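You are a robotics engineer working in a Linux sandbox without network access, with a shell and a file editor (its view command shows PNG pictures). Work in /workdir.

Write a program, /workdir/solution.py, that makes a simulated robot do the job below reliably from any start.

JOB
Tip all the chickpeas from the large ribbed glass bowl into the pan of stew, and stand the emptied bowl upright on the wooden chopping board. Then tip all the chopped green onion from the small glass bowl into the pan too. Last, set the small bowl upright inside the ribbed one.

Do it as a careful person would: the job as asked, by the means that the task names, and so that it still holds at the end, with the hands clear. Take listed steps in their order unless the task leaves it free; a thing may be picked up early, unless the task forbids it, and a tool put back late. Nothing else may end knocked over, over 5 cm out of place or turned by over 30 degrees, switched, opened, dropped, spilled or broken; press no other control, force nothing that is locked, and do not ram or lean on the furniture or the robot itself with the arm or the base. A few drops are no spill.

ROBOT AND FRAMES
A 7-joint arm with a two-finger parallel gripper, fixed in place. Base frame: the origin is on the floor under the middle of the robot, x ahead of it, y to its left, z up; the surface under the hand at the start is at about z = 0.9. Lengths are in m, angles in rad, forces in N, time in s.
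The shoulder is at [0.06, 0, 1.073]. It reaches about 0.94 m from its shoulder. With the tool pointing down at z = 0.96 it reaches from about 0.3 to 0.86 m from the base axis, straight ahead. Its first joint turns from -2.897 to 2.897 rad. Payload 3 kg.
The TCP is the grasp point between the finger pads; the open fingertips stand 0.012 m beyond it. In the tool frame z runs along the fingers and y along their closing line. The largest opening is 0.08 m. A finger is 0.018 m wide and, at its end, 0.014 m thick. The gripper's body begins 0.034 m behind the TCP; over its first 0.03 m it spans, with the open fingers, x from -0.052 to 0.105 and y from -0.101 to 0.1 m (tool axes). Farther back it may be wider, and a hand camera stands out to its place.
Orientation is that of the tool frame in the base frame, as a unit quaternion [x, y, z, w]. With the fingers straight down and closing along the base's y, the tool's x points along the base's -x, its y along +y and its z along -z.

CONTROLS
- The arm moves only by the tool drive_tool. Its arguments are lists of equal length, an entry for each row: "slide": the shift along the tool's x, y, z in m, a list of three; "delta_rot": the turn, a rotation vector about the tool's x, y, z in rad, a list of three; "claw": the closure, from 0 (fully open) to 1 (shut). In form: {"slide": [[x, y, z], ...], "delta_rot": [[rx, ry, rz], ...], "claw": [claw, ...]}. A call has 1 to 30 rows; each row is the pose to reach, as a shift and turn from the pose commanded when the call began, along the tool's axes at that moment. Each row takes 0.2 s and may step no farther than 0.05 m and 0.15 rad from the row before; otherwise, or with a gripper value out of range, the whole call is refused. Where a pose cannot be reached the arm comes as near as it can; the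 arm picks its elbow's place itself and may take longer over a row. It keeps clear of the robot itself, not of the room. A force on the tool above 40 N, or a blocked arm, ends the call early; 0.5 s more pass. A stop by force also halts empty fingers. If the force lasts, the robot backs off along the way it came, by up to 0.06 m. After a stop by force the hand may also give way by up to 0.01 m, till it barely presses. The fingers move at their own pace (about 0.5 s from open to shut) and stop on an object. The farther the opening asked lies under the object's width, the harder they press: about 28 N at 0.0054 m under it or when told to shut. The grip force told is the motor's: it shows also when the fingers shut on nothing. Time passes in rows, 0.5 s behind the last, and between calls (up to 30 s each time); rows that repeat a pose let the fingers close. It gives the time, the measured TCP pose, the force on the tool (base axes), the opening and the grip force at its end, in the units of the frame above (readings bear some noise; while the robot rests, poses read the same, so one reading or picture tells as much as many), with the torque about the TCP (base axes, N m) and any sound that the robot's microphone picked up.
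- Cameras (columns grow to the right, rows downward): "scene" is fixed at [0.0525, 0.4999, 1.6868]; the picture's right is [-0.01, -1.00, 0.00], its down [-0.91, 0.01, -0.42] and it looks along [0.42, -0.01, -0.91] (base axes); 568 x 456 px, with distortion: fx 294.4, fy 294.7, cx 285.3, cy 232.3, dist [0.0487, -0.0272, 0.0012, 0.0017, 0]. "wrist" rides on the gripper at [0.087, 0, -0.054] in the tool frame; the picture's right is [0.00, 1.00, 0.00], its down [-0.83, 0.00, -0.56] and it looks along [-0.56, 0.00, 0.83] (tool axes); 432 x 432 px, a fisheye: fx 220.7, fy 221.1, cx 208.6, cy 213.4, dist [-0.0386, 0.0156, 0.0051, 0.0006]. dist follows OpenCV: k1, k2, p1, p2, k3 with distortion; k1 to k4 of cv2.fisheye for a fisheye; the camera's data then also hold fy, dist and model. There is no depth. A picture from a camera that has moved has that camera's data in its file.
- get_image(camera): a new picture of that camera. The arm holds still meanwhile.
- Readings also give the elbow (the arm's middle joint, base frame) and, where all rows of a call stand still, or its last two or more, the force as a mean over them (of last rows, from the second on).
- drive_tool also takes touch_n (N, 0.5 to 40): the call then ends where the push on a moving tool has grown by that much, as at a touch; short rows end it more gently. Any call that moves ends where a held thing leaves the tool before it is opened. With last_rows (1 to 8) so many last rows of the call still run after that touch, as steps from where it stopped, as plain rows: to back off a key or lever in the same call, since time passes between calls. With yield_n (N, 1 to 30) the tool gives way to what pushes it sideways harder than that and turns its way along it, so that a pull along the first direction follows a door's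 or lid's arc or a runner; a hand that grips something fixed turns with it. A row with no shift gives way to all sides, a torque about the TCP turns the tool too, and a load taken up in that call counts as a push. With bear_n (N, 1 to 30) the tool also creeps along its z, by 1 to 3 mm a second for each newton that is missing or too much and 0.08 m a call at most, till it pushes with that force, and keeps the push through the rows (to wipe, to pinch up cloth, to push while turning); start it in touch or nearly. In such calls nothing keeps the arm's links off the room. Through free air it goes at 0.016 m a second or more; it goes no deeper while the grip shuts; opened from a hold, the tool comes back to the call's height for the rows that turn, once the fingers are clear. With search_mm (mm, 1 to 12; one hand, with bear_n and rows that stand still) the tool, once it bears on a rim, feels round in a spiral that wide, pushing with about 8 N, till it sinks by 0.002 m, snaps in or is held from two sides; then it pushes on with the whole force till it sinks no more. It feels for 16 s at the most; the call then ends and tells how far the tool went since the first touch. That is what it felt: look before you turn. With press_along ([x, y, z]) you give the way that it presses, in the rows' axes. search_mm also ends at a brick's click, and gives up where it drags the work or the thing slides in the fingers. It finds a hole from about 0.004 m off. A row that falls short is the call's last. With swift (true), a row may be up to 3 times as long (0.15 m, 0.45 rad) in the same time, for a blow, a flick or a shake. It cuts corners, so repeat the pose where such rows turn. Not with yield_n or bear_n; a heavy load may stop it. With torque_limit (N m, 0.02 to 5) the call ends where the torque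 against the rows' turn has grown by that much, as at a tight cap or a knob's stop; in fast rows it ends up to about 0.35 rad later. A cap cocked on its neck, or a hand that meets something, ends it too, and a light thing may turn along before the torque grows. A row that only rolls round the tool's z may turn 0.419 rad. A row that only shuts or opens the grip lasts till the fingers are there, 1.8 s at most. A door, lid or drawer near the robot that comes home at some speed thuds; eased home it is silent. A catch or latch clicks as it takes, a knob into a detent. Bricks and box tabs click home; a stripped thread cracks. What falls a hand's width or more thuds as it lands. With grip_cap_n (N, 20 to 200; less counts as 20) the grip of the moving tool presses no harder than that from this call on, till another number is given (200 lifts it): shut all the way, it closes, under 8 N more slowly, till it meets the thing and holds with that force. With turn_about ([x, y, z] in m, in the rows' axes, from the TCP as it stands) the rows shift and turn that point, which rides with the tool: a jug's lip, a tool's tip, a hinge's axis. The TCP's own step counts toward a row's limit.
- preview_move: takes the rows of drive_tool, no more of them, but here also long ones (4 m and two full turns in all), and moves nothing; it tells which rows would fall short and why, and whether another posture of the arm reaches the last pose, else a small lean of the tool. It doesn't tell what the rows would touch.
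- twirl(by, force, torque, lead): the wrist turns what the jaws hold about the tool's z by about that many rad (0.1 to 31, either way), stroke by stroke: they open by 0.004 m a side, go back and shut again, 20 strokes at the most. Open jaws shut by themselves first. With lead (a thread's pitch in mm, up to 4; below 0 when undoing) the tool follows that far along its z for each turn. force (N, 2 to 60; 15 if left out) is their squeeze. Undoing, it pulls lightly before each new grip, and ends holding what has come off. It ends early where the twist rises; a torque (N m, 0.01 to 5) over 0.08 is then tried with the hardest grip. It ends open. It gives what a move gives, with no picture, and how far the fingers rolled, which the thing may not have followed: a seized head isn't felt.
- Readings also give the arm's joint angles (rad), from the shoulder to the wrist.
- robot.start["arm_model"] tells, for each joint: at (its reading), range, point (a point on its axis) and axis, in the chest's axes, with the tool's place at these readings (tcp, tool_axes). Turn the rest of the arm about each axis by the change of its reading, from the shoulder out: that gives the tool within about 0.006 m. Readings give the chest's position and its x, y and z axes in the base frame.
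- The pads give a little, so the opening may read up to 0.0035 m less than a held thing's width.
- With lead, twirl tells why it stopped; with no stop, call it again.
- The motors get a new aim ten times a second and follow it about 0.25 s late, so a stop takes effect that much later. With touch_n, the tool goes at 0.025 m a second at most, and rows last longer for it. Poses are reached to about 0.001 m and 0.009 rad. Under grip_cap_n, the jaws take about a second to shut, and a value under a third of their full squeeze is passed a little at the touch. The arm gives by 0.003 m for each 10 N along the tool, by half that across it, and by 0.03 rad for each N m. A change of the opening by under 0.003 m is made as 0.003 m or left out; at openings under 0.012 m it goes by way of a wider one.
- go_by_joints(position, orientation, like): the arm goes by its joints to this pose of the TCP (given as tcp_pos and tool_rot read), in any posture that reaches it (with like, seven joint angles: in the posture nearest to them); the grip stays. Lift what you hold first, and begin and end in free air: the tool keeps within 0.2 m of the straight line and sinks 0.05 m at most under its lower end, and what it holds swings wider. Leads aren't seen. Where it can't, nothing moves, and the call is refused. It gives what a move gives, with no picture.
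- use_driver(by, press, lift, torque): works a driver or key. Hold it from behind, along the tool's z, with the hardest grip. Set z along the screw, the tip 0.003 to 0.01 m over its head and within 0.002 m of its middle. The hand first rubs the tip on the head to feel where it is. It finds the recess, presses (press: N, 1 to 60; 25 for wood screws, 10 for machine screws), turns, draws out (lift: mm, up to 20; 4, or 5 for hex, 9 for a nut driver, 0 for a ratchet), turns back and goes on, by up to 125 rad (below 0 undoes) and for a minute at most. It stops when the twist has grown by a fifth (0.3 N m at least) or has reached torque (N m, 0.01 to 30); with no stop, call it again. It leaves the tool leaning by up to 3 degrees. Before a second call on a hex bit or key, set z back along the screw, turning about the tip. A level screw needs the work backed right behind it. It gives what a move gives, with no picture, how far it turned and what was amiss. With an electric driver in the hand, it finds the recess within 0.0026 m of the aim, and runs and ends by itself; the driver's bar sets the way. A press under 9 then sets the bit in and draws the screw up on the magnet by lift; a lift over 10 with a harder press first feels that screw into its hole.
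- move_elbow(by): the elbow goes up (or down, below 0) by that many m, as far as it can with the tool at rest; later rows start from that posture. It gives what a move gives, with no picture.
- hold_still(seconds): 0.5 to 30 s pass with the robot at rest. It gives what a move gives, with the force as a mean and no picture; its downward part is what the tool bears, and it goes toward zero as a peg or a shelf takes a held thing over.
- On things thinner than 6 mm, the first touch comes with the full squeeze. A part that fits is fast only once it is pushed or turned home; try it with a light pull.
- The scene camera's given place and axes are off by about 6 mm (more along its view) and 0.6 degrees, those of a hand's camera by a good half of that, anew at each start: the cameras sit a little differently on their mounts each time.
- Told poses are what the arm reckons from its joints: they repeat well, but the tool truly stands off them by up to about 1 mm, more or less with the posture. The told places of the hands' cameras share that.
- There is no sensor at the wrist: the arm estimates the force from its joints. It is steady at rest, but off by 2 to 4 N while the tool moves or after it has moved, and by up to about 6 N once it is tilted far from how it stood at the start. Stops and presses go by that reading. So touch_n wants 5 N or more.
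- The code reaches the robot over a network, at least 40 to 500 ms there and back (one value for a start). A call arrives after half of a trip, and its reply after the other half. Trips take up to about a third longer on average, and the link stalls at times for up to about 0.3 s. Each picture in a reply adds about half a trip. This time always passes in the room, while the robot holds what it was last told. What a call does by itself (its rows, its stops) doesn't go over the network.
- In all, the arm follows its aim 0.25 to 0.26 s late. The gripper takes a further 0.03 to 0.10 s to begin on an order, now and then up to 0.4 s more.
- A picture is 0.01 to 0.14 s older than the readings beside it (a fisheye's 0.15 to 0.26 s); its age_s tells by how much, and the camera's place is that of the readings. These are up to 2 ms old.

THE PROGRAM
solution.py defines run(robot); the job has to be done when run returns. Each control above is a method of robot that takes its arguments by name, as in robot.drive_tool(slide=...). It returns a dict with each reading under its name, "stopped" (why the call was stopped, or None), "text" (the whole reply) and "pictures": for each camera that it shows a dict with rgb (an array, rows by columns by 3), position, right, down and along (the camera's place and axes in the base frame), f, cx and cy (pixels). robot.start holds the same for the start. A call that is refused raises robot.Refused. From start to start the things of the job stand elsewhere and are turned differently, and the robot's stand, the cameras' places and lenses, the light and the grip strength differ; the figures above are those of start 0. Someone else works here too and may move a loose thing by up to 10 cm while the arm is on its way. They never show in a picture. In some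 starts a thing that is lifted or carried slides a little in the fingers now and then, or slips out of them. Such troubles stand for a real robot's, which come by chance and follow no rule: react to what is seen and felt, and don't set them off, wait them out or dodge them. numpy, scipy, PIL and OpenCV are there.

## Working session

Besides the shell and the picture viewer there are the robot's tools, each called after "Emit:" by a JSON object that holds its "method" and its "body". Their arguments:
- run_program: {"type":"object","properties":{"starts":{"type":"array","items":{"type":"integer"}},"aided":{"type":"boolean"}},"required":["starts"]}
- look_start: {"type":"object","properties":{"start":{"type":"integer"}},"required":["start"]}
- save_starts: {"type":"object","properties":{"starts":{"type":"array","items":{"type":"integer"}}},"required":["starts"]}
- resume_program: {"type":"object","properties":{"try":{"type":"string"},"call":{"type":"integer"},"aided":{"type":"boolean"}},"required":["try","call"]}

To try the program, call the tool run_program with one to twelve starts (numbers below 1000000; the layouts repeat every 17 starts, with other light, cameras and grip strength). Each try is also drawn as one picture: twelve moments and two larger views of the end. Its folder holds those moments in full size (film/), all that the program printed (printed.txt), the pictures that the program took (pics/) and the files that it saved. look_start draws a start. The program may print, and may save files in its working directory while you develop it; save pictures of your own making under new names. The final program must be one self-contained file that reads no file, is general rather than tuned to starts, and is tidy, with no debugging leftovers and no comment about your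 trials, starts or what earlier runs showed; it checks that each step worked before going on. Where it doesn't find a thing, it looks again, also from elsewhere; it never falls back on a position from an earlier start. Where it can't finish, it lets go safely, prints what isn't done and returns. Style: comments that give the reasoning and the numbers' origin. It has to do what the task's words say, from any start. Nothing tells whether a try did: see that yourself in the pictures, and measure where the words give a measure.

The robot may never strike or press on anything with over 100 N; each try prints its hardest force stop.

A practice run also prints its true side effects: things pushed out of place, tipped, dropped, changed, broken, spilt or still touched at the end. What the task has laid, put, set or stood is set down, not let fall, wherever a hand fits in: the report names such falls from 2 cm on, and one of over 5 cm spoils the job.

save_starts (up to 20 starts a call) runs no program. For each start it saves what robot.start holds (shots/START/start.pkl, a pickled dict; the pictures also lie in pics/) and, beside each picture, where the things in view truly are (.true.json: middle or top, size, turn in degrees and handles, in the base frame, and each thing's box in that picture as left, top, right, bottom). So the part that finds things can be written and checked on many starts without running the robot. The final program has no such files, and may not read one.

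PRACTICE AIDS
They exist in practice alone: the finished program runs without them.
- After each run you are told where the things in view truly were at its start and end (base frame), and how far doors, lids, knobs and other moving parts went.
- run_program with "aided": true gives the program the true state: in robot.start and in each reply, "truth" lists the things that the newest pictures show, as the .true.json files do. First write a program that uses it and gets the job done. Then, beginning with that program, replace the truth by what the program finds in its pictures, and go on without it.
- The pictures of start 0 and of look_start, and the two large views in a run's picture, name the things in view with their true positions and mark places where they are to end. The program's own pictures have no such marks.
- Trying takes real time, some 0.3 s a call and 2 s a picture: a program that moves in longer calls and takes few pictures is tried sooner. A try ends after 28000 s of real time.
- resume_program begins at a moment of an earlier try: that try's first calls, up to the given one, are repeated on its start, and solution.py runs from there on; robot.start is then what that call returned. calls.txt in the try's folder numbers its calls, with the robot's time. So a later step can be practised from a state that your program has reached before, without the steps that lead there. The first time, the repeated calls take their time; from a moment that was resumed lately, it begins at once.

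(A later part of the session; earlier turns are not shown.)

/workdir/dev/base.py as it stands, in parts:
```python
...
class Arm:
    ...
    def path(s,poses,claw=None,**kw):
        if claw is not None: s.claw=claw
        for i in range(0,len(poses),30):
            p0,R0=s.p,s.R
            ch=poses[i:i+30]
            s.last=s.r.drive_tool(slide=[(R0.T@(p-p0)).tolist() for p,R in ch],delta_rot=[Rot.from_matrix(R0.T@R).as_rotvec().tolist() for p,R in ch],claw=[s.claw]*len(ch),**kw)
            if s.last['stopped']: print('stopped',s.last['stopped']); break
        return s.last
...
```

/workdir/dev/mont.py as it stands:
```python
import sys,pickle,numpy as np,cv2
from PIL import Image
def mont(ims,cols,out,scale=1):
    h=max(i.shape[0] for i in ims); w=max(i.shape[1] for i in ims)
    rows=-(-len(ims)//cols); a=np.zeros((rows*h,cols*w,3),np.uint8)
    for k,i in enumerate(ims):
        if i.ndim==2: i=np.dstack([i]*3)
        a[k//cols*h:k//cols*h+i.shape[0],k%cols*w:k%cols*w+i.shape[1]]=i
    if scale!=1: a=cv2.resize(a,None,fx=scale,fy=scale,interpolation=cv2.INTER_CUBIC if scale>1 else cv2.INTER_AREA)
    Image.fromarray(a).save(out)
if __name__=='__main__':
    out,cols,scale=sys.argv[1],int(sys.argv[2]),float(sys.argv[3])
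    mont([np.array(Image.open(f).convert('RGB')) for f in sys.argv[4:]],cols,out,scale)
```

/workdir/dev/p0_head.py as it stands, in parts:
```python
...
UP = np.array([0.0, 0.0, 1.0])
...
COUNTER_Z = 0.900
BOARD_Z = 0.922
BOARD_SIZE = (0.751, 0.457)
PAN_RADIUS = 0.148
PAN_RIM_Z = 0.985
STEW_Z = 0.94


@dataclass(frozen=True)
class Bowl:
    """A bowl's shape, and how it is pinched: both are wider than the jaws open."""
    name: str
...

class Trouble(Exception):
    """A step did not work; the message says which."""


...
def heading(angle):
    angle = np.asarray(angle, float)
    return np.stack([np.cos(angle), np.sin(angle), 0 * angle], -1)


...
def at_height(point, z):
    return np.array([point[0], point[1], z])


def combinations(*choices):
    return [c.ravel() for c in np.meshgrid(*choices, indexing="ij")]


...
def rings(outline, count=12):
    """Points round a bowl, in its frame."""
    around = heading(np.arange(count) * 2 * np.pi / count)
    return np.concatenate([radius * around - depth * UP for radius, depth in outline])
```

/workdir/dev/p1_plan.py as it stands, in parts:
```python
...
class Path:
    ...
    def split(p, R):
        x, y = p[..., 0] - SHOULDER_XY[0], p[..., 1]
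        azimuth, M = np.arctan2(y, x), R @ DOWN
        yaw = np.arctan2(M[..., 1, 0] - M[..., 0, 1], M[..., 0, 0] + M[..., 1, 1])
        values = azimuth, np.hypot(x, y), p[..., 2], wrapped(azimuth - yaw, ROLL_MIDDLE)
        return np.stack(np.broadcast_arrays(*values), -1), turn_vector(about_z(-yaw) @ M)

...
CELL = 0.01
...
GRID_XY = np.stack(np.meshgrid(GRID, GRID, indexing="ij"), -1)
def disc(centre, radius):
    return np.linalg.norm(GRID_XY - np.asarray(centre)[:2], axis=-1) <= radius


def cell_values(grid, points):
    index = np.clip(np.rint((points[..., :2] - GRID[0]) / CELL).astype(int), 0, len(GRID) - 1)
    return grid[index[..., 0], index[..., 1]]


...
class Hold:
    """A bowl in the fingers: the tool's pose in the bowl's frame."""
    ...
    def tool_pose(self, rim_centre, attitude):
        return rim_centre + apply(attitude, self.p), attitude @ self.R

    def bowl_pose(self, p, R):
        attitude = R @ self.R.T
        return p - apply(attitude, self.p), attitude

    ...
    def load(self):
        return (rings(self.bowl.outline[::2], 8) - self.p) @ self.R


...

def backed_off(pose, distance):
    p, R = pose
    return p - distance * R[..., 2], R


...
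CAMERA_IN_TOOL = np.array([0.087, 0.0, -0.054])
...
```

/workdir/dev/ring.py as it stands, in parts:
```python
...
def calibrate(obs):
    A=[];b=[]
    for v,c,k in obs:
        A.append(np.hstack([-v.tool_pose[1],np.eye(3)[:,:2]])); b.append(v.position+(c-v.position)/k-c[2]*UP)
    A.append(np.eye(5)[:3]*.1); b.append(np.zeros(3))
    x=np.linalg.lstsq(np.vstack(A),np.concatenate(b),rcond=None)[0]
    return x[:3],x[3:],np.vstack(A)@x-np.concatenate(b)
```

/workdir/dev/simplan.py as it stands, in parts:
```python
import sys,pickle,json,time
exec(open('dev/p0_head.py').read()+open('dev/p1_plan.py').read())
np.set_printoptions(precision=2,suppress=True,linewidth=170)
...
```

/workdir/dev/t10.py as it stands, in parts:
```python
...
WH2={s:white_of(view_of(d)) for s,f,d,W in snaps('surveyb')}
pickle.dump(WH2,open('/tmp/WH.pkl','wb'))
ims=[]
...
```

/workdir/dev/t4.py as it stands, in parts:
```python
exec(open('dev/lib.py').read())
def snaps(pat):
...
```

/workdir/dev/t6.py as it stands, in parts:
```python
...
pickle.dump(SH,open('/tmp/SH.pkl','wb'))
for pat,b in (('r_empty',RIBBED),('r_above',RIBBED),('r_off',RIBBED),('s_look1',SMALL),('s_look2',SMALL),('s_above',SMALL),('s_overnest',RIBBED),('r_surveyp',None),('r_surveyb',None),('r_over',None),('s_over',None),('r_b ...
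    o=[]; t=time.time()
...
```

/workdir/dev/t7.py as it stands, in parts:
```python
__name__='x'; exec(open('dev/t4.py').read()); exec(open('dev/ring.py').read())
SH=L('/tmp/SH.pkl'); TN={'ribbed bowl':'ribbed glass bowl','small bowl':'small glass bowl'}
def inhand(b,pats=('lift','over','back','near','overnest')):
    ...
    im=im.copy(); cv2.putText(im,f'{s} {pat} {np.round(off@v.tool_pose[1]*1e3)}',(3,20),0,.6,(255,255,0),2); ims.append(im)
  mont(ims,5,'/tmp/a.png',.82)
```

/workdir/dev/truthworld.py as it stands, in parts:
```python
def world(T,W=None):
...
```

```bash
cd /workdir && cp dev/p3_see.py dev/p3_old.py && python - <<'E'
import re
s=open('dev/p0_head.py').read()
old=s[s.index('@dataclass'):s.index('class Trouble')]
new='''# Colours as ranges of redness and yellowness, the log ratios R/G and G/B against the white counter.
WOOD = ((0.18, 0.48), (0.50, 1.00))
STEW = ((0.55, 2.00), (0.30, 2.00))
HANDLE = ((0.10, 0.40), (0.00, 0.40))
HERBS = ((-1.00, 0.05), (0.55, 2.00))
CHICKPEAS = ((0.33, 0.60), (0.76, 2.00))
ONION = ((-0.12, 0.07), (0.30, 0.62))


@dataclass(frozen=True)
class Bowl:
    """A bowl's shape and looks, and how it is pinched: both are wider than the jaws open."""
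    name: str
    outline: tuple      # (radius, depth under the rim) of the outside, rim first
    ring: tuple         # radius and half width of the dark ring that the rim shows from above
    lines: tuple        # (radius, depth) of the circles that show when it is in the fingers
    food: tuple         # colour of what it holds
    food_depth: float   # top of the food under the rim
    lean: float         # the wall's lean where the pads sit
    grip_radius: float  # middle of the wall at the TCP
    grip_depth: float   # TCP under the rim; the fingertips stay just above the food
    gap: float          # opening with which the fingers straddle the wall
    pour_tilt: float    # 15 degrees past the tilt at which the wall sheds the last of the food

    @property
    def radius(self):
        return self.outline[0][0]

    @property
    def height(self):
        return self.outline[-1][1]


RIBBED = Bowl("ribbed bowl", ((0.079, 0.0), (0.070, 0.030), (0.060, 0.052), (0.046, 0.070), (0.030, 0.081)),
              ring=(0.0783, 0.0015), lines=((0.0745, 0.0005), (0.078, 0.0)), food=CHICKPEAS, food_depth=0.04,
              lean=np.radians(17), grip_radius=0.0725, grip_depth=0.016, gap=0.030, pour_tilt=np.radians(116))
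SMALL = Bowl("small bowl", ((0.052, 0.0), (0.051, 0.010), (0.043, 0.024), (0.036, 0.036), (0.025, 0.047)),
             ring=(0.0468, 0.002), lines=((0.0505, 0.0), (0.043, 0.007), (0.0475, 0.011)), food=ONION, food_depth=0.025,
             lean=np.radians(20), grip_radius=0.0470, grip_depth=0.007, gap=0.026, pour_tilt=np.radians(122))


'''
open('dev/p0_head.py','w').write(s.replace(old,new))
E
cat > dev/p3_see.py <<'E'


# ---------------------------------------------------------------- seeing

class View:
    """One picture with its camera.  For the hand camera it also knows what the hand hides, and takes
    `shift`, the error of the camera's given place in the tool's frame."""

    def __init__(self, picture, white=None, tool_pose=None, opening=0.08, shift=np.zeros(3)):
        self.lens, self.tool_pose, self.opening = picture, tool_pose, opening
        self.axes = np.array([picture["right"], picture["down"], picture["along"]])
        self.position = np.array(picture["position"]) + (0 if tool_pose is None else tool_pose[1] @ shift)
        self.log = np.log(picture["rgb"].astype(np.float32) + 8)  # the offset tames the grain in the dark
        self.covered = np.zeros(self.log.shape[:2], np.uint8)
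        self.white = self.counter_colour() if white is None else white

    def counter_colour(self):
        """The brightest third or so of what lies round the robot is the white counter."""
        log, seen = self.sample(level_grid(COUNTER_Z))
        log = log[seen & disc((0, 0), 1.1) & (log.max(-1) < np.log(258))]
        if not len(log):
            return self.log.mean((0, 1))
        return np.median(log[log.min(-1) >= np.percentile(log.min(-1), 70)], 0)

    def pixels(self, points):
        """Columns and rows of base-frame points, and whether they can be seen."""
        lens, k = self.lens, self.lens["dist"]
        x, y, z = np.moveaxis((points - self.position) @ self.axes.T, -1, 0)
        off_axis = np.arctan2(np.hypot(x, y), z)
        if lens.get("model") == "fisheye":
            t2 = off_axis ** 2
            scale = off_axis * (1 + t2 * (k[0] + t2 * (k[1] + t2 * (k[2] + t2 * k[3])))) / (np.hypot(x, y) + 1e-9)
            u, v, seen = x * scale, y * scale, off_axis < 1.02  # the picture's circle ends soon after
        else:
            x, y = x / np.maximum(z, 1e-3), y / np.maximum(z, 1e-3)
            r2 = np.minimum(x * x + y * y, 4)
            scale = 1 + r2 * (k[0] + r2 * (k[1] + r2 * k[4]))
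            u = x * scale + 2 * k[2] * x * y + k[3] * (r2 + 2 * x * x)
            v = y * scale + 2 * k[3] * x * y + k[2] * (r2 + 2 * y * y)
            seen = off_axis < 0.9
        u, v = lens["f"] * u + lens["cx"], lens.get("fy", lens["f"]) * v + lens["cy"]
        rows, columns = self.log.shape[:2]
        seen &= (u > 1) & (u < columns - 2) & (v > 1) & (v < rows - 2)
        if self.tool_pose is not None:
            seen &= ~self.behind_hand(points)
        return u.astype(np.float32), v.astype(np.float32), seen

    def behind_hand(self, points):
        p, R = self.tool_pose
        eye, ray = (self.position - p) @ R, (points - self.position) @ R
        body = -ray[..., 0] * 0.020 > ray[..., 2] * 0.045
        # Where the line of sight meets the fingers' near faces; they widen towards the body.
        part = (0.009 - eye[0]) / np.minimum(ray[..., 0], -1e-6)
        y, z = np.abs(eye[1] + part * ray[..., 1]) - self.opening / 2, eye[2] + part * ray[..., 2]
        return body | ((part < 1) & (z < 0.017) & (y > -0.007) & (y < 0.021 + np.maximum(-z, 0)))

    def outline_of(self, tool_points):
        """The part of the picture that these points of the tool's frame span."""
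        p, R = self.tool_pose
        u, v, _ = self.pixels(p + tool_points @ R.T)
        hull = cv2.convexHull(np.column_stack([u, v]).astype(np.int32))
        return cv2.fillConvexPoly(np.zeros_like(self.covered), hull, 1)

    def sample(self, points):
        """Log colours at a two-dimensional array of points, and which of them are seen."""
        u, v, seen = self.pixels(points)
        seen &= cv2.remap(self.covered, u, v, cv2.INTER_NEAREST) == 0
        return cv2.remap(self.log, u, v, cv2.INTER_LINEAR), seen

    def matches(self, log, colour):
        log = log - self.white
        (red_low, red_high), (yellow_low, yellow_high) = colour
        red, yellow = log[..., 0] - log[..., 1], log[..., 1] - log[..., 2]
        return (red > red_low) & (red < red_high) & (yellow > yellow_low) & (yellow < yellow_high)

    def shows(self, points, colour):
        log, seen = self.sample(points)
        return seen & self.matches(log, colour)


def level_grid(z):
    return np.dstack([GRID_XY, np.full(GRID_XY.shape[:2], z)])


def level_square(centre, half, cell):
    steps = np.arange(-round(half / cell), round(half / cell) + 1) * cell
    return centre + np.stack(np.broadcast_arrays(steps[:, None], steps[None, :], 0.0), -1)


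def correlated(image, kernel):
    return cv2.filter2D(image.astype(np.float32), -1, kernel.astype(np.float32), borderType=cv2.BORDER_CONSTANT)


def disc_mean(image, radius):
    kernel = cv2.getStructuringElement(cv2.MORPH_ELLIPSE, (2 * radius + 1,) * 2)
    return correlated(image, kernel / kernel.sum())


def peak(scores):
    return np.unravel_index(np.argmax(scores), scores.shape)


def edge_field(log):
    """Edge directions as complex numbers at twice their angle, so that light-to-dark counts like
    dark-to-light: glass shows either.  The length nears 1 from a contrast of 3 % a cell on."""
    slope = ndimage.gaussian_filter(log, (1, 1, 0), (1, 0, 0)) + 1j * ndimage.gaussian_filter(log, (1, 1, 0), (0, 1, 0))
    direction, strength = (ndimage.gaussian_filter(x.mean(-1), 1) for x in (slope ** 2, np.abs(slope) ** 2))
    return direction / (strength + 0.03 ** 2)


@dataclass
class Ring:
    centre: np.ndarray
    scale: float  # apparent size over true size
    score: float  # 1 if edges follow all of it; wood grain and herbs reach about 0.35


def find_ring(view, guess, radius, width, reach, cell=0.001):
    """The level ring of about this radius that the edges follow best, within `reach` of the guess."""
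    points = level_square(guess, reach + 1.15 * radius, cell)
    log, seen = view.sample(points)
    seen = ndimage.binary_erosion(seen, iterations=3)
    field, scales, scores = edge_field(log) * seen, np.linspace(0.92, 1.08, 11), []
    half = int((1.08 * radius + 3 * width) / cell)
    offset = cell * np.add.outer(np.arange(-half, half + 1), 1j * np.arange(-half, half + 1))
    for scale in scales:
        band = np.exp(-0.5 * ((np.abs(offset) - scale * radius) / width) ** 2)
        band /= band.sum()
        kernel = band * np.exp(2j * np.angle(offset))
        total = correlated(field.real, kernel.real) + correlated(field.imag, kernel.imag)
        scores.append(total / np.maximum(correlated(seen, band), 0.7))  # up to 30 % may be hidden at no cost
    scores = np.stack(scores) * (np.linalg.norm(points - guess, axis=-1) <= reach)
    best = points[peak(scores.max(0))]
    weights = np.maximum(scores - 0.9 * scores.max(), 0) * (np.linalg.norm(points - best, axis=-1) < 8 * cell) + 1e-15
    weights /= weights.sum()
    return Ring(np.tensordot(weights.sum(0), points, 2), float(weights.sum((1, 2)) @ scales), float(scores.max()))


def mount_error(sightings):
    """The hand camera's remaining shift and the rim's true centre, from views of one rim with the
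    tool turned between them.  Each ring's apparent size gives its distance from the camera."""
    rows, values = [0.1 * np.eye(3, 5)], [np.zeros(3)]  # a light pull to zero for what the views leave open
    for view, ring in sightings:
        rows.append(np.hstack([-view.tool_pose[1], np.eye(3, 2)]))
        values.append(view.position + (ring.centre - view.position) / ring.scale - ring.centre[2] * UP)
    solution = np.linalg.lstsq(np.vstack(rows), np.concatenate(values), rcond=None)[0]
    return solution[:3], at_height(solution[3:], sightings[0][1].centre[2])


def board_cells(view):
    """The hull of the largest patch of wood."""
    labels, count = ndimage.label(ndimage.binary_opening(view.shows(level_grid(BOARD_Z), WOOD), np.ones((3, 3))))
    hull = np.zeros(labels.shape, np.uint8)
    if count:
        patch = labels == 1 + np.argmax(np.bincount(labels.ravel())[1:])
        cv2.fillConvexPoly(hull, cv2.convexHull(cv2.findNonZero(patch.astype(np.uint8))), 1)
    return hull > 0


def glimpse_board(view):
    """The middle of the board's seen part, and that part's share of the whole."""
    cells = board_cells(view)
    return (at_height(GRID_XY[cells].mean(0), BOARD_Z), cells.sum() * CELL ** 2 / np.prod(BOARD_SIZE)) if cells.any() else (None, 0)


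def glimpse_pan(view):
    """The middle of the pan, and how well its rim shows; under 0.5, only how much stew was seen."""
    stew = disc_mean(view.shows(level_grid(STEW_Z), STEW), 11)
    centre = at_height(GRID_XY[peak(stew)], PAN_RIM_Z)
    rim = find_ring(view, centre, PAN_RADIUS - 0.002, 0.002, 0.07, cell=0.002)
    return (rim.centre, rim.score) if stew.max() > 0.4 and rim.score > 0.5 else (centre, stew.max() / 2)


def handle_direction(view, pan):
    """Where a brown bar that differs from both its sides runs out from the pan, or None."""
    angles, out = np.radians(np.arange(0, 360, 2)), np.arange(0.19, 0.30, 0.005)[:, None]
    line = pan + out * heading(angles)[:, None] + (0.1 * out - 0.004) * UP  # the handle rises by 1 in 10
    middle, left, right = (view.sample(line + side * heading(angles + np.pi / 2)[:, None])[0] for side in (0, 0.024, -0.024))
    contrast = np.minimum(np.abs(middle - left).mean(-1), np.abs(middle - right).mean(-1))
    bar = view.shows(line, HANDLE) & (middle[..., 1] < view.white[1] - 0.35) & (contrast > 0.2)
    share = ndimage.uniform_filter1d(bar.mean(1), 3, mode="wrap")
    return angles[np.argmax(share)] if share.max() > 0.4 else None


def food_spot(view, bowl, board):
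    """Where on the board the bowl's food shows most."""
    z = BOARD_Z + bowl.height
    share = disc_mean(view.shows(level_grid(z - bowl.food_depth), bowl.food), round(0.5 * bowl.radius / CELL))
    return at_height(GRID_XY[peak(share * board)], z)


def seen_slide(view, hold):
    """How far down the fingers the bowl sits, by matching its circles to the edges, and the match."""
    p, R = view.tool_pose
    slides = np.arange(-0.008, 0.028, 0.001)
    circles = ((rings(hold.bowl.lines, 48) - hold.p) @ hold.R).reshape(-1, 48, 3)
    u, v, seen = view.pixels(p + (circles + slides[:, None, None, None] * UP) @ R.T)
    along = np.roll(v + 1j * u, -1, -1) - np.roll(v + 1j * u, 1, -1)
    edges = ndimage.map_coordinates(edge_field(view.log), [v, u], order=1)
    match = (-(edges * np.exp(-2j * np.angle(along))).real * seen).sum((1, 2)) / np.maximum(seen.sum((1, 2)), 1)
    return slides[np.argmax(match)], match.max()
E
cat > dev/lib.py <<'E'
import sys,pickle,json,time,glob,os
sys.path.insert(0,'dev')
for f in ('p0_head','p1_plan','p2_arm','p3_see','truthworld'): exec(open(f'dev/{f}.py').read())
from mont import mont
np.set_printoptions(precision=2,suppress=True,linewidth=170)
CC=np.array([[0,1,0],[-.83,0,-.56],[-.56,0,.83]]); CC=CC/np.linalg.norm(CC,axis=1)[:,None]
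def tool_of(c):
    R=np.array([c['right'],c['down'],c['along']]).T@CC
    return np.array(c['position'])-R@CAMERA_IN_TOOL,R
def pose_of(r): return np.array(r['tcp_pos']),Rotation.from_quat(r['tool_rot']).as_matrix()
def view_of(d,cam='wrist',opening=.08,white=None,**k):
    c=d['pictures'][cam]; r=d.get('reading',d)
    if cam=='scene': return View(c)
    return View(c,white,pose_of(r) if 'tcp_pos' in r else tool_of(c),r.get('opening',opening),**k)
def L(f): return pickle.load(open(f,'rb'))
def truth0(s): return world(sum([json.load(open(f'shots/{s}/pics/000_{c}.true.json'))['things'] for c in ('scene','wrist')],[]))
def shots():
    for s in sorted(int(x) for x in os.listdir('shots')): yield s,L(f'shots/{s}/start.pkl'),truth0(s)
def snaps(pat):
    for dd in sorted(glob.glob('runs/007*')+glob.glob('runs/011*')):
        s=int(dd.split('start')[1]); W0=truth0(s)
        for f in sorted(glob.glob(dd+'/snap*'+pat+'.pkl')):
            d=L(f); yield s,f,d,world(d['truth'],W0)
def hues(log): return log[..., 0] - log[..., 1], log[..., 1] - log[..., 2]
E
cat > dev/t11.py <<'E'
exec(open('dev/lib.py').read())
def rep(n,v,W):
    b=board_cells(v); p,q=glimpse_pan(v); o=[]
    for bowl in (RIBBED,SMALL):
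        z = BOARD_Z + bowl.height
        share = disc_mean(v.shows(level_grid(z - bowl.food_depth), bowl.food), round(0.5 * bowl.radius / CELL))*b
        near=disc(W[bowl.name],.07); o+=[np.linalg.norm(food_spot(v,bowl,b)-W[bowl.name])*1e3,share[near].max()*100,share[~near].max()*100]
    return [n,glimpse_board(v)[1]*100,q*100,np.linalg.norm(p-W['pan'])*1e3]+o
print(np.round([rep(s,view_of(d),W) for s,f,d,W in snaps('surveyb')]).astype(int).T)
print(np.round([rep(s,view_of(d),W) for s,f,d,W in snaps('surveyp')]).astype(int).T)
for cam in ('wrist','scene'): print(np.round([rep(s,view_of(d,cam),W) for s,d,W in shots()]).astype(int).T)
E
python dev/t11.py
```

```text
[[  0   3   5   8   1  10  11  13   2   6   7   9]
 [ 93  91  89  96  90  94  95  92  95  93  93  93]
 [ 92  94  67  93  92  92  95  94  77  94  88  95]
 [  4  10  15  14  13   6   7   6   3   8  10  12]
 [ 14   7 186  25 181  12 150   7 187   3  13  14]
 [ 74  72  72  86  61  72  63  68  72  88  82  70]
 [ 74  68  81  81  79  68  65  54  79  75  58  56]
 [  4  15   6  13   6   9   4   9   7  20  16  16]
 [ 82  85  91  94  88  82  91  82  97  85  94  85]
 [  6   3  24  12  18   6   6   3  12   9   6  12]]
[[  0   3   5   8   1  10  11  13   2   6   7   9]
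 [ 75  86  54  81  69  86  79  84  60  75  69  81]
 [ 93  95  92  93  92  94  95  95  93  94  95  95]
 [  0  11   7  10   9   6   3   7   5  10  10  10]
 [112   3 213   4 210  13   9  13 206  11   2  14]
 [ 65  72  32  89  63  81  81  77  53  75  67  53]
 [ 65  70  79  72  81  72  74  61  77  74  49  39]
 [  4  17 469  30   6  23   4  23  13   9   9   4]
 [ 82  88   3  94  91  85  82  91  48  88  76  76]
 [  3  15  15  30   9   9   3  18  12   9   0  12]]
[[   0    1    2    3    4    5    6    7    8    9   10   11   12   13   14   15   16   17   18   19   20   21   22   23   24   25   26   27   28   29   30   31   32
    33   34   35   36]
 [  94   87   91   43   98   89   94   64   78   93   89   96   88   53   78   33   91   96   83   82   23   76   69   43  100    6   58   24   41   35   87   95   92
    43   73   86   91]
 [  92   75   94   95   90   75   90   96   18   20   92    1   93   92   93   96    6   73   94   94   95   96   93    0   91   95   92   95   93   95   92   72   91
    95   71   55   91]
 [   3   20    3   11   15   18   20   10   19   17    9  225    9   12   12   10   85    3    6    9    3    5    1  306    2    6   21    2    9    2    6    4   17
     2    7    8    7]
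 [  13  162  208    3  263  184  233   21    4  218   12  230  228   13    7    7  179   16  377  196  153  118  369  193  249  160   16  154    6   18   14  240  213
   160   10  329  185]
 [  82   65   49   72   84   51   79   65   68   47   72   53   67   81   63   65   37   72   35   74   42   79   33   19   33    0   75   58   74   65   72   47   61
    72   63   54   81]
 [  68   86   77   63  100   81   91   49   51   89   70   65   68   67   53   60   77   65   58   77   63   84   61   75   96   25   56   74   51   63   68   67   79
    77   47   63   81]
 [   4   15    3 2388    9    6   11   38   19   14    9    4    5 2377    9 2377   13    4    6    8 2388    9    4  488    9 2339   22 2377 2329 2368    3    4   11
  2329    7    9    3]
 [  85   91   94    0   97  100   94   18   85   85   91   91  100    0   91    0   85   82   88   94    0   85   85    0  100    0   76    0    0    0   91   91   91
     0   85   97   94]
 [   3   12   24    0    3   82    3   12   12   12   12    3    3    0    6    0    6    0   12   18    0    6   27    3    9    0    6    0    0    0    0    3    6
     0    6   15   21]]
[[  0   1   2   3   4   5   6   7   8   9  10  11  12  13  14  15  16  17  18  19  20  21  22  23  24  25  26  27  28  29  30  31  32  33  34  35  36]
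 [ 89  93  95  96  88  98  64  96  43  96  88  78  85  80  83  54  80  95  94  96  65  80  96  84  98  54  75  66  82  79  96  94  92  85 100 102  95]
 [ 88  83  90  95  93  22  92  93  65  56  86  13  94  96  94  94  84  89  89  86  93  94  86  94  94  94  93  94  93  94  94  84  95  93  93  95  92]
 [  9   1   9   1   8  68   6  24   9   5  33 128  12  12   9   3  29  13  11  13  13  15  18  11  11  10  13  12  14   9   6   9  14  11   9  10  12]
 [  4 166 157   7  10 174  11  24  16  19 116  11 185  17  17  11  12 125 169 169   3 129 178  17 171  13  13  25 179   6   7 179  17  13  27 203 167]
 [ 74  42  61  65  63  60  56  65  74  67  19  70  60  72  63  74  72  54  46  60  72  77  60  77  61  65  67  77  67  75  81  68  72  77  72  35  72]
 [ 63  81  79  65  58  86  51  53  56  65  46  54  72  47  63  56  53  63  77  82  58  81  84  58  67  46  60  58  74  56  63  70  68  75  67  75  86]
 [ 12   6  11   5  28   4   3  18  52   9  40  18  22  19   9  44   9  13   9  13  17  58   6   9  23  34  16  13  10   5  11   4  11   9   9  17   9]
 [ 91  88  91  97  82  97  88  94  12  94  85  91  94  97  97  36 100  82  88  88  91  76  97  97  91  52 100 100 100  91 100  97  94  97  82  94  97]
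 [  6  18  21  12  21  12   6  21   3  12  45   9  15  15   9   9   6   3  15   6  15  55   9  12  21   3  21   9   9   6  15  15  15   9   0  58  30]]
```

```bash
cd /workdir && python - <<'E'
s=open('dev/p3_see.py').read()
a=s.index('def find_ring'); b=s.index('def mount_error')
s=s[:a]+'''RING_SCALES = np.linspace(0.92, 1.08, 11)  # the camera's height is uncertain by up to 15 mm in 200


def ring_scores(view, points, radius, width):
    """For each scale and each point of a level square, how well edges follow a ring round it."""
    cell = points[1, 0, 0] - points[0, 0, 0]
    log, seen = view.sample(points)
    seen = ndimage.binary_erosion(seen, iterations=3)
    field, scores = edge_field(log) * seen, []
    half = int((RING_SCALES[-1] * radius + 3 * width) / cell)
    offset = cell * np.add.outer(np.arange(-half, half + 1), 1j * np.arange(-half, half + 1))
    for scale in RING_SCALES:
        band = np.exp(-0.5 * ((np.abs(offset) - scale * radius) / width) ** 2)
        band /= band.sum()
        kernel = band * np.exp(2j * np.angle(offset))
        total = correlated(field.real, kernel.real) + correlated(field.imag, kernel.imag)
        scores.append(total / np.maximum(correlated(seen, band), 0.7))  # up to 30 % may be hidden at no cost
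    return np.stack(scores)


def find_ring(view, guess, radius, width, reach, cell=0.001):
    """The best ring within `reach` of the guess, at the guess's height."""
    points = level_square(guess, reach + 1.15 * radius, cell)
    scores = ring_scores(view, points, radius, width) * (distance(points, guess) <= reach)
    near_best = distance(points, points[peak(scores.max(0))]) < 8 * cell
    weights = np.maximum(scores - 0.9 * scores.max(), 0) * near_best + 1e-15
    weights /= weights.sum()
    return Ring(np.tensordot(weights.sum(0), points, 2), float(weights.sum((1, 2)) @ RING_SCALES), float(scores.max()))


'''+s[b:]
a=s.index('def food_spot'); b=s.index('def seen_slide')
s=s[:a]+'''def bowl_guesses(view, bowl, board):
    """Places that cover the board, the likeliest first: by the rim's ring and the food's colour."""
    cell = 0.002
    points = level_square(at_height(GRID_XY[board].mean(0), BOARD_Z + bowl.height), 0.5, cell)
    food = disc_mean(view.shows(points - bowl.food_depth * UP, bowl.food), round(0.5 * bowl.radius / cell))
    score = 2 * ring_scores(view, points, bowl.ring[0], cell).max(0) + food
    left = cell_values(ndimage.binary_erosion(board, iterations=3), points)
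    guesses = []
    while left.any():
        guesses.append(points[left][np.argmax(score[left])])
        left &= distance(points, guesses[-1]) > 0.14
    return guesses


'''+s[b:]
open('dev/p3_see.py','w').write(s)
s=open('dev/p0_head.py').read()
s=s.replace('''def combinations''','''def distance(a, b):
    return np.linalg.norm(a - b, axis=-1)


def combinations''').replace("HERBS = ((-1.00, 0.05), (0.55, 2.00))","HERBS = ((-1.00, -0.15), (0.40, 2.00))")
open('dev/p0_head.py','w').write(s)
s=open('dev/p1_plan.py').read()
s=s.replace('''def backed_off(pose, distance):
    p, R = pose
    return p - distance * R[..., 2], R''','''def backed_off(pose, length):
    p, R = pose
    return p - length * R[..., 2], R''')
open('dev/p1_plan.py','w').write(s)
E
cat > dev/t12.py <<'E'
exec(open('dev/lib.py').read())
SH=L('/tmp/SH.pkl'); WH=L('/tmp/WH.pkl')
def rep(n,v,W):
    b=board_cells(v); o=[n]
    for bowl in (RIBBED,SMALL):
        g=bowl_guesses(v,bowl,b); o+=[distance(g[0],W[bowl.name])*1e3,len(g)]
    return o
t=time.time(); print(np.round([rep(s,view_of(d),W) for s,f,d,W in snaps('surveyb')]).astype(int).T,time.time()-t)
print(np.round([rep(s,view_of(d),W) for s,d,W in shots() if glimpse_board(view_of(d))[1]>.8]).astype(int).T)
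for pat,b in (('r_over',RIBBED),('s_over',SMALL),('s_overnest',SMALL)):
    o=[]
    for s,f,d,W in snaps(pat):
        v=view_of(d,opening=.004,white=WH[s],shift=SH[s]); hold=Hold(b,d['hand'])
        v.covered=v.outline_of((rings(b.outline,24)-hold.p)@hold.R)
        if 'nest' in pat:
            r=find_ring(v,W[RIBBED.name],*RIBBED.ring,.13); o.append([distance(r.centre,W[RIBBED.name])*1e3,r.score*100]); continue
        p,q=glimpse_pan(v); stew=disc_mean(v.shows(level_grid(STEW_Z), STEW), 11)
        pts=level_grid(STEW_Z); log,seen=v.sample(pts); red=v.matches(log,STEW)&seen
        sc=correlated(red,(disc((0,0),.135)*1.-3*(disc((0,0),.2)&~disc((0,0),.14)))[100:141,100:141])
        sc2=sc-correlated(seen&~red,disc((0,0),.135)[100:141,100:141]*.3)
        o.append([distance(p,W['pan'])*1e3,q*100,distance(GRID_XY[peak(sc)],W['pan'][:2])*1e3,distance(GRID_XY[peak(sc2)],W['pan'][:2])*1e3,sc2.max(),red.sum(),(red&~disc(W['pan'],.15)).sum()])
    print(pat); print(np.round(o).astype(int).T)
ims=[]
for s,f,d,W in snaps('surveyb'):
    v=view_of(d); b=board_cells(v); h=v.shows(level_grid(.94),HERBS)&b
    i,j=np.rint((W['board'][0][:2]+1.2)/.01).astype(int)
    im=np.dstack([b*120+(disc(W[SMALL.name],.052)|disc(W[RIBBED.name],.079))*100,h*255,ndimage.binary_closing(h,np.ones((3,3)))*255]).astype(np.uint8)
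    ims.append(cv2.resize(np.pad(im,((50,50),(50,50),(0,0)))[i+5:i+95,j+5:j+95],None,fx=3,fy=3,interpolation=cv2.INTER_NEAREST))
mont(ims,6,'/tmp/a.png',.8)
E
python dev/t12.py
```

```text
[[ 0  3  5  8  1 10 11 13  2  6  7  9]
 [ 3  2 14  8 13  3  3  2  7  3  5  8]
 [14 16 11 16 12 15 16 15 14 14 16 14]
 [11 17  3 17  2  9  6 16  6 14 22 17]
 [12 13 11 12 11 16 14 12 12 14 13 13]] 11.32066559791565
[[ 0  1  2  4  5  6  9 10 11 12 16 17 18 19 24 30 31 32 35 36]
 [ 6 17  5  3 22  6 13  5  6  5 12  2 15 10  2  3  3 12  3  3]
 [15 13 14 14 11 14 16 14 15 15 14 14 12 12 12 14 16 13 11 13]
 [ 7  7  5  4  8  9 16  9  6  6  8 11 11  9  5  3  5 12  2  2]
 [14 11 11 13 11 14 15 11 14 12 15 13 13 11 12 13 12 14 13 10]]
r_over
[[ 21  36  33   5  32  30  36  30  23  40  29   9]
 [ 39  37  41  52  39  39  35  36  39  38  35  54]
 [  7  17   3   9   4  16   8  15   4  10   7  56]
 [  7   9   3   9   4   2   8  15   4  10   7   8]
 [350 306 385 338 356 329 306 293 366 335 312 161]
 [408 374 418 391 395 381 346 354 408 389 362 185]
 [  2  14   1   0   0   0   6   0   3   9   8   0]]
s_over
[[  5   2   9   3   6   6   4   5   4   3   4  46]
 [ 69  58  77  78  70  72  65  73  61  77  77  19]
 [  7   7   3  14   4  12   8  10   5  15   7  27]
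 [  7   7   3  14   4  12   8  10   5  15   7   8]
 [202 252 220 181 231 159 265 144 208 193 212 129]
 [312 357 320 281 317 221 358 212 316 254 281 195]
 [  3   7   3   1   4   2   3   3   4   0   0   2]]
s_overnest
[[ 1  2  1  2  0  1  2  2  1  3  1  1]
 [73 74 75 81 73 74 75 75 71 75 69 72]]
```

View /tmp/a.png

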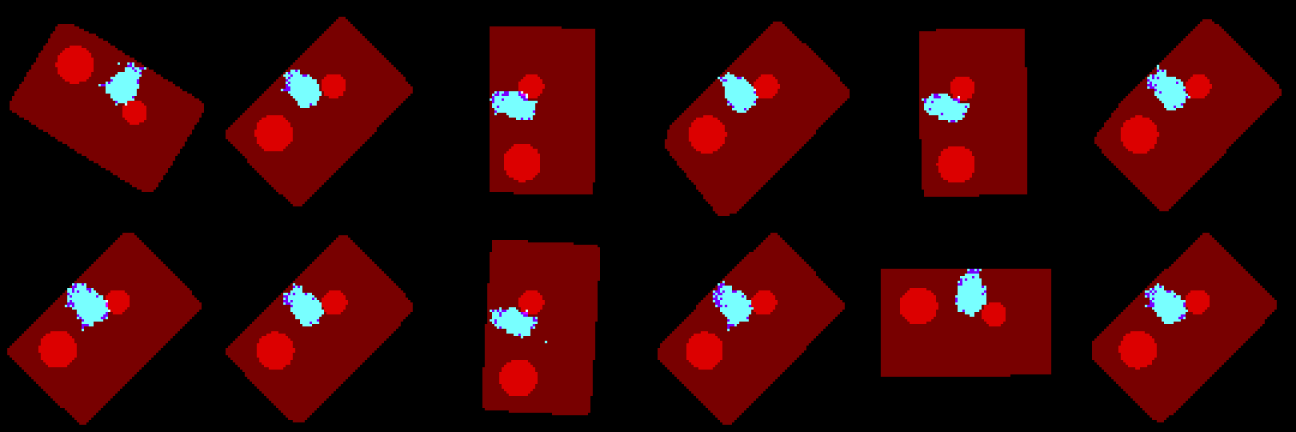

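```bash
cd /workdir && python - <<'E'
s=open('dev/p3_see.py').read()
a=s.index('def glimpse_pan'); b=s.index('def handle_direction')
s=s[:a]+'''def find_stew(view):
    """The pan's middle by the disc that the stew fills, and the share of that disc which shows it."""
    log, seen = view.sample(level_grid(STEW_Z))
    stew = seen & view.matches(log, STEW)
    out = distance(level_square(np.zeros(3), 0.2, CELL), 0)
    inside = out <= STEW_RADIUS
    # Stew round the disc speaks strongly against it; a gap in it (gloss, chickpeas) only a little.
    score = correlated(stew, inside - 3.0 * (~inside & (out < 0.2))) - 0.3 * correlated(seen & ~stew, inside)
    return at_height(GRID_XY[peak(score)], PAN_RIM_Z), score.max() / inside.sum()


def glimpse_pan(view):
    """The pan's middle and how well its rim shows; under 0.5, only how much stew was seen."""
    centre, share = find_stew(view)
    rim = find_ring(view, centre, PAN_RADIUS - 0.002, 0.002, 0.07, cell=0.002)
    return (rim.centre, rim.score) if share > 0.2 and rim.score > 0.5 else (centre, share / 2)


'''+s[b:]
a=s.index('def seen_slide')
s=s[:a]+'''def fit_lines(view, bowl, rim_centre, attitude, offsets):
    """For a slanting view: the offset at which the bowl's circles lie best on edges, and how well."""
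    circles = (rim_centre + rings(bowl.lines, 48) @ attitude.T).reshape(-1, 48, 3)
    u, v, seen = view.pixels(circles + offsets[:, None, None])
    along = np.roll(v + 1j * u, -1, -1) - np.roll(v + 1j * u, 1, -1)
    edges = ndimage.map_coordinates(edge_field(view.log), [v, u], order=1)
    match = (-(edges * np.exp(-2j * np.angle(along))).real * seen).sum((1, 2)) / np.maximum(seen.sum((1, 2)), 1)
    return offsets[np.argmax(match)], match.max()


def seen_slide(view, hold):
    """How much further down the fingers the bowl shows than `hold` has it, and how well it matches."""
    down = view.tool_pose[1][:, 2]
    offset, match = fit_lines(view, hold.bowl, *hold.bowl_pose(*view.tool_pose), np.outer(np.arange(-15, 26) / 1000, down))
    return offset @ down, match
'''
open('dev/p3_see.py','w').write(s)
s=open('dev/p0_head.py').read()
s=s.replace('STEW_Z = 0.94\n','STEW_Z = 0.94\nSTEW_RADIUS = 0.135\nHANDLE_Z = 1.03   # the pan\'s long handle, which ends 0.38 m from its middle\nHERBS_Z = 0.965\nNEST_Z = 0.928    # the ribbed bowl\'s floor\n')
open('dev/p0_head.py','w').write(s)
E
cat > dev/t13.py <<'E'
exec(open('dev/lib.py').read())
SH=L('/tmp/SH.pkl'); WH=L('/tmp/WH.pkl')
for pat,b in (('r_above',RIBBED),('s_above',SMALL)):
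    o=[]
    for s,f,d,W in snaps(pat):
        v=view_of(d,opening=.03,white=WH[s],shift=SH[s]); offs=level_square(np.zeros(3),.02,.002).reshape(-1,3)
        off,m=fit_lines(v,b,W[b.name],np.eye(3),offs)
        f2=max(fit_lines(v,b,W[b.name]+r*heading(a),np.eye(3),offs[np.linalg.norm(offs,axis=1)<.008])[1] for a in np.arange(8)*np.pi/4 for r in (.025,.05,.1))
        o.append([*off[:2]*1e3,m*100,f2*100])
    print(pat); print(np.round(o).astype(int).T)
for pat,b in (('r_grip',RIBBED),('s_grip',SMALL),('r_lift',RIBBED),('s_lift',SMALL)):
    print(pat,np.round([np.array(seen_slide(view_of(d,opening=.004,white=WH[s],shift=SH[s]),Hold(b,d['hand'])))*[1e3,100] for s,f,d,W in snaps(pat)]).astype(int).T)
o=[]
for s,st,W in shots():
    for cam in ('scene','wrist'):
        v=view_of(st,cam); p,q=glimpse_pan(v); o.append([distance(p,W['pan'])*1e3,q*100,find_stew(v)[1]*100])
print(np.round(o).astype(int).T)
E
python dev/t13.py
```

```text
r_above
[[ 0  0 -2  0 -2  0  2  4  0 -2  0  0]
 [ 2  0  2  2 -2 -2 -2 -2  0  0  2 -4]
 [72 72 82 82 77 73 69 71 79 83 84 66]
 [40 34 42 45 37 34 41 32 44 45 44 37]]
s_above
[[ 4 -2 -2 -4 -2 -2  2  0  4 -4  0 -2]
 [-2 -2  2 -2  2 -4 -4 -2  4 -2 -4 -4]
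 [53 54 54 49 56 53 49 53 57 50 45 52]
 [24 32 27 33 26 30 20 30 29 24 21 26]]
r_grip [[ 1  0  0  1]
 [80 68 88 85]]
s_grip [[ 0 -1 -4 -1]
 [61 61 63 60]]
r_lift [[ 3  2  5  2  5  3  3  6 -2  1  2  3]
 [78 76 60 81 66 76 73 71 45 65 76 72]]
s_lift [[ 1 -2 -3 -1 -1  1 -1  2 -1 -1 16 -1]
 [69 66 63 67 53 66 64 69 66 62 69 65]]
[[   9    3    1   20    9    3    1   11    8   15   69   18    6   20   24   10    9   91    5   77   33    9   17 1697   12    9   12   12    9   12    3   10   29
    75   13    3   11    6   13    9   13    3   15    5   18    1   11 1383   11    2   10    6   13   21   12    2   14    9    9    2    6    6    9    4   14   17
    11    2    9    7   10    2   12    7]
 [  88   92   83   75   90   94   95   95   93   90    7   75   92   90   93   96   65    5   56   12   86   92    8    0   94   93   96   92   94   93   94   96   84
     3   89   73   89   94   86   94   93   95   94   96   86   93   94    0   94   91   94   95   93   92   94   95   93   93   94   95   94   92   84   72   95   91
    93   95   93   71   95   54   92   91]
 [  67   69   53   55   68   69   76   65   71   58   14   50   78   56   47   49   52   11   40   24   42   56   16    0   82   49   80   33   78   40   72   67   80
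     7   65   56   62   74   63   85   78   59   53   68   67   70   80    0   37   53   80   49   81   44   72   68   78   61   81   51   77   50   68   45   80   41
    73   60   74   23   66   33   68   75]]
```

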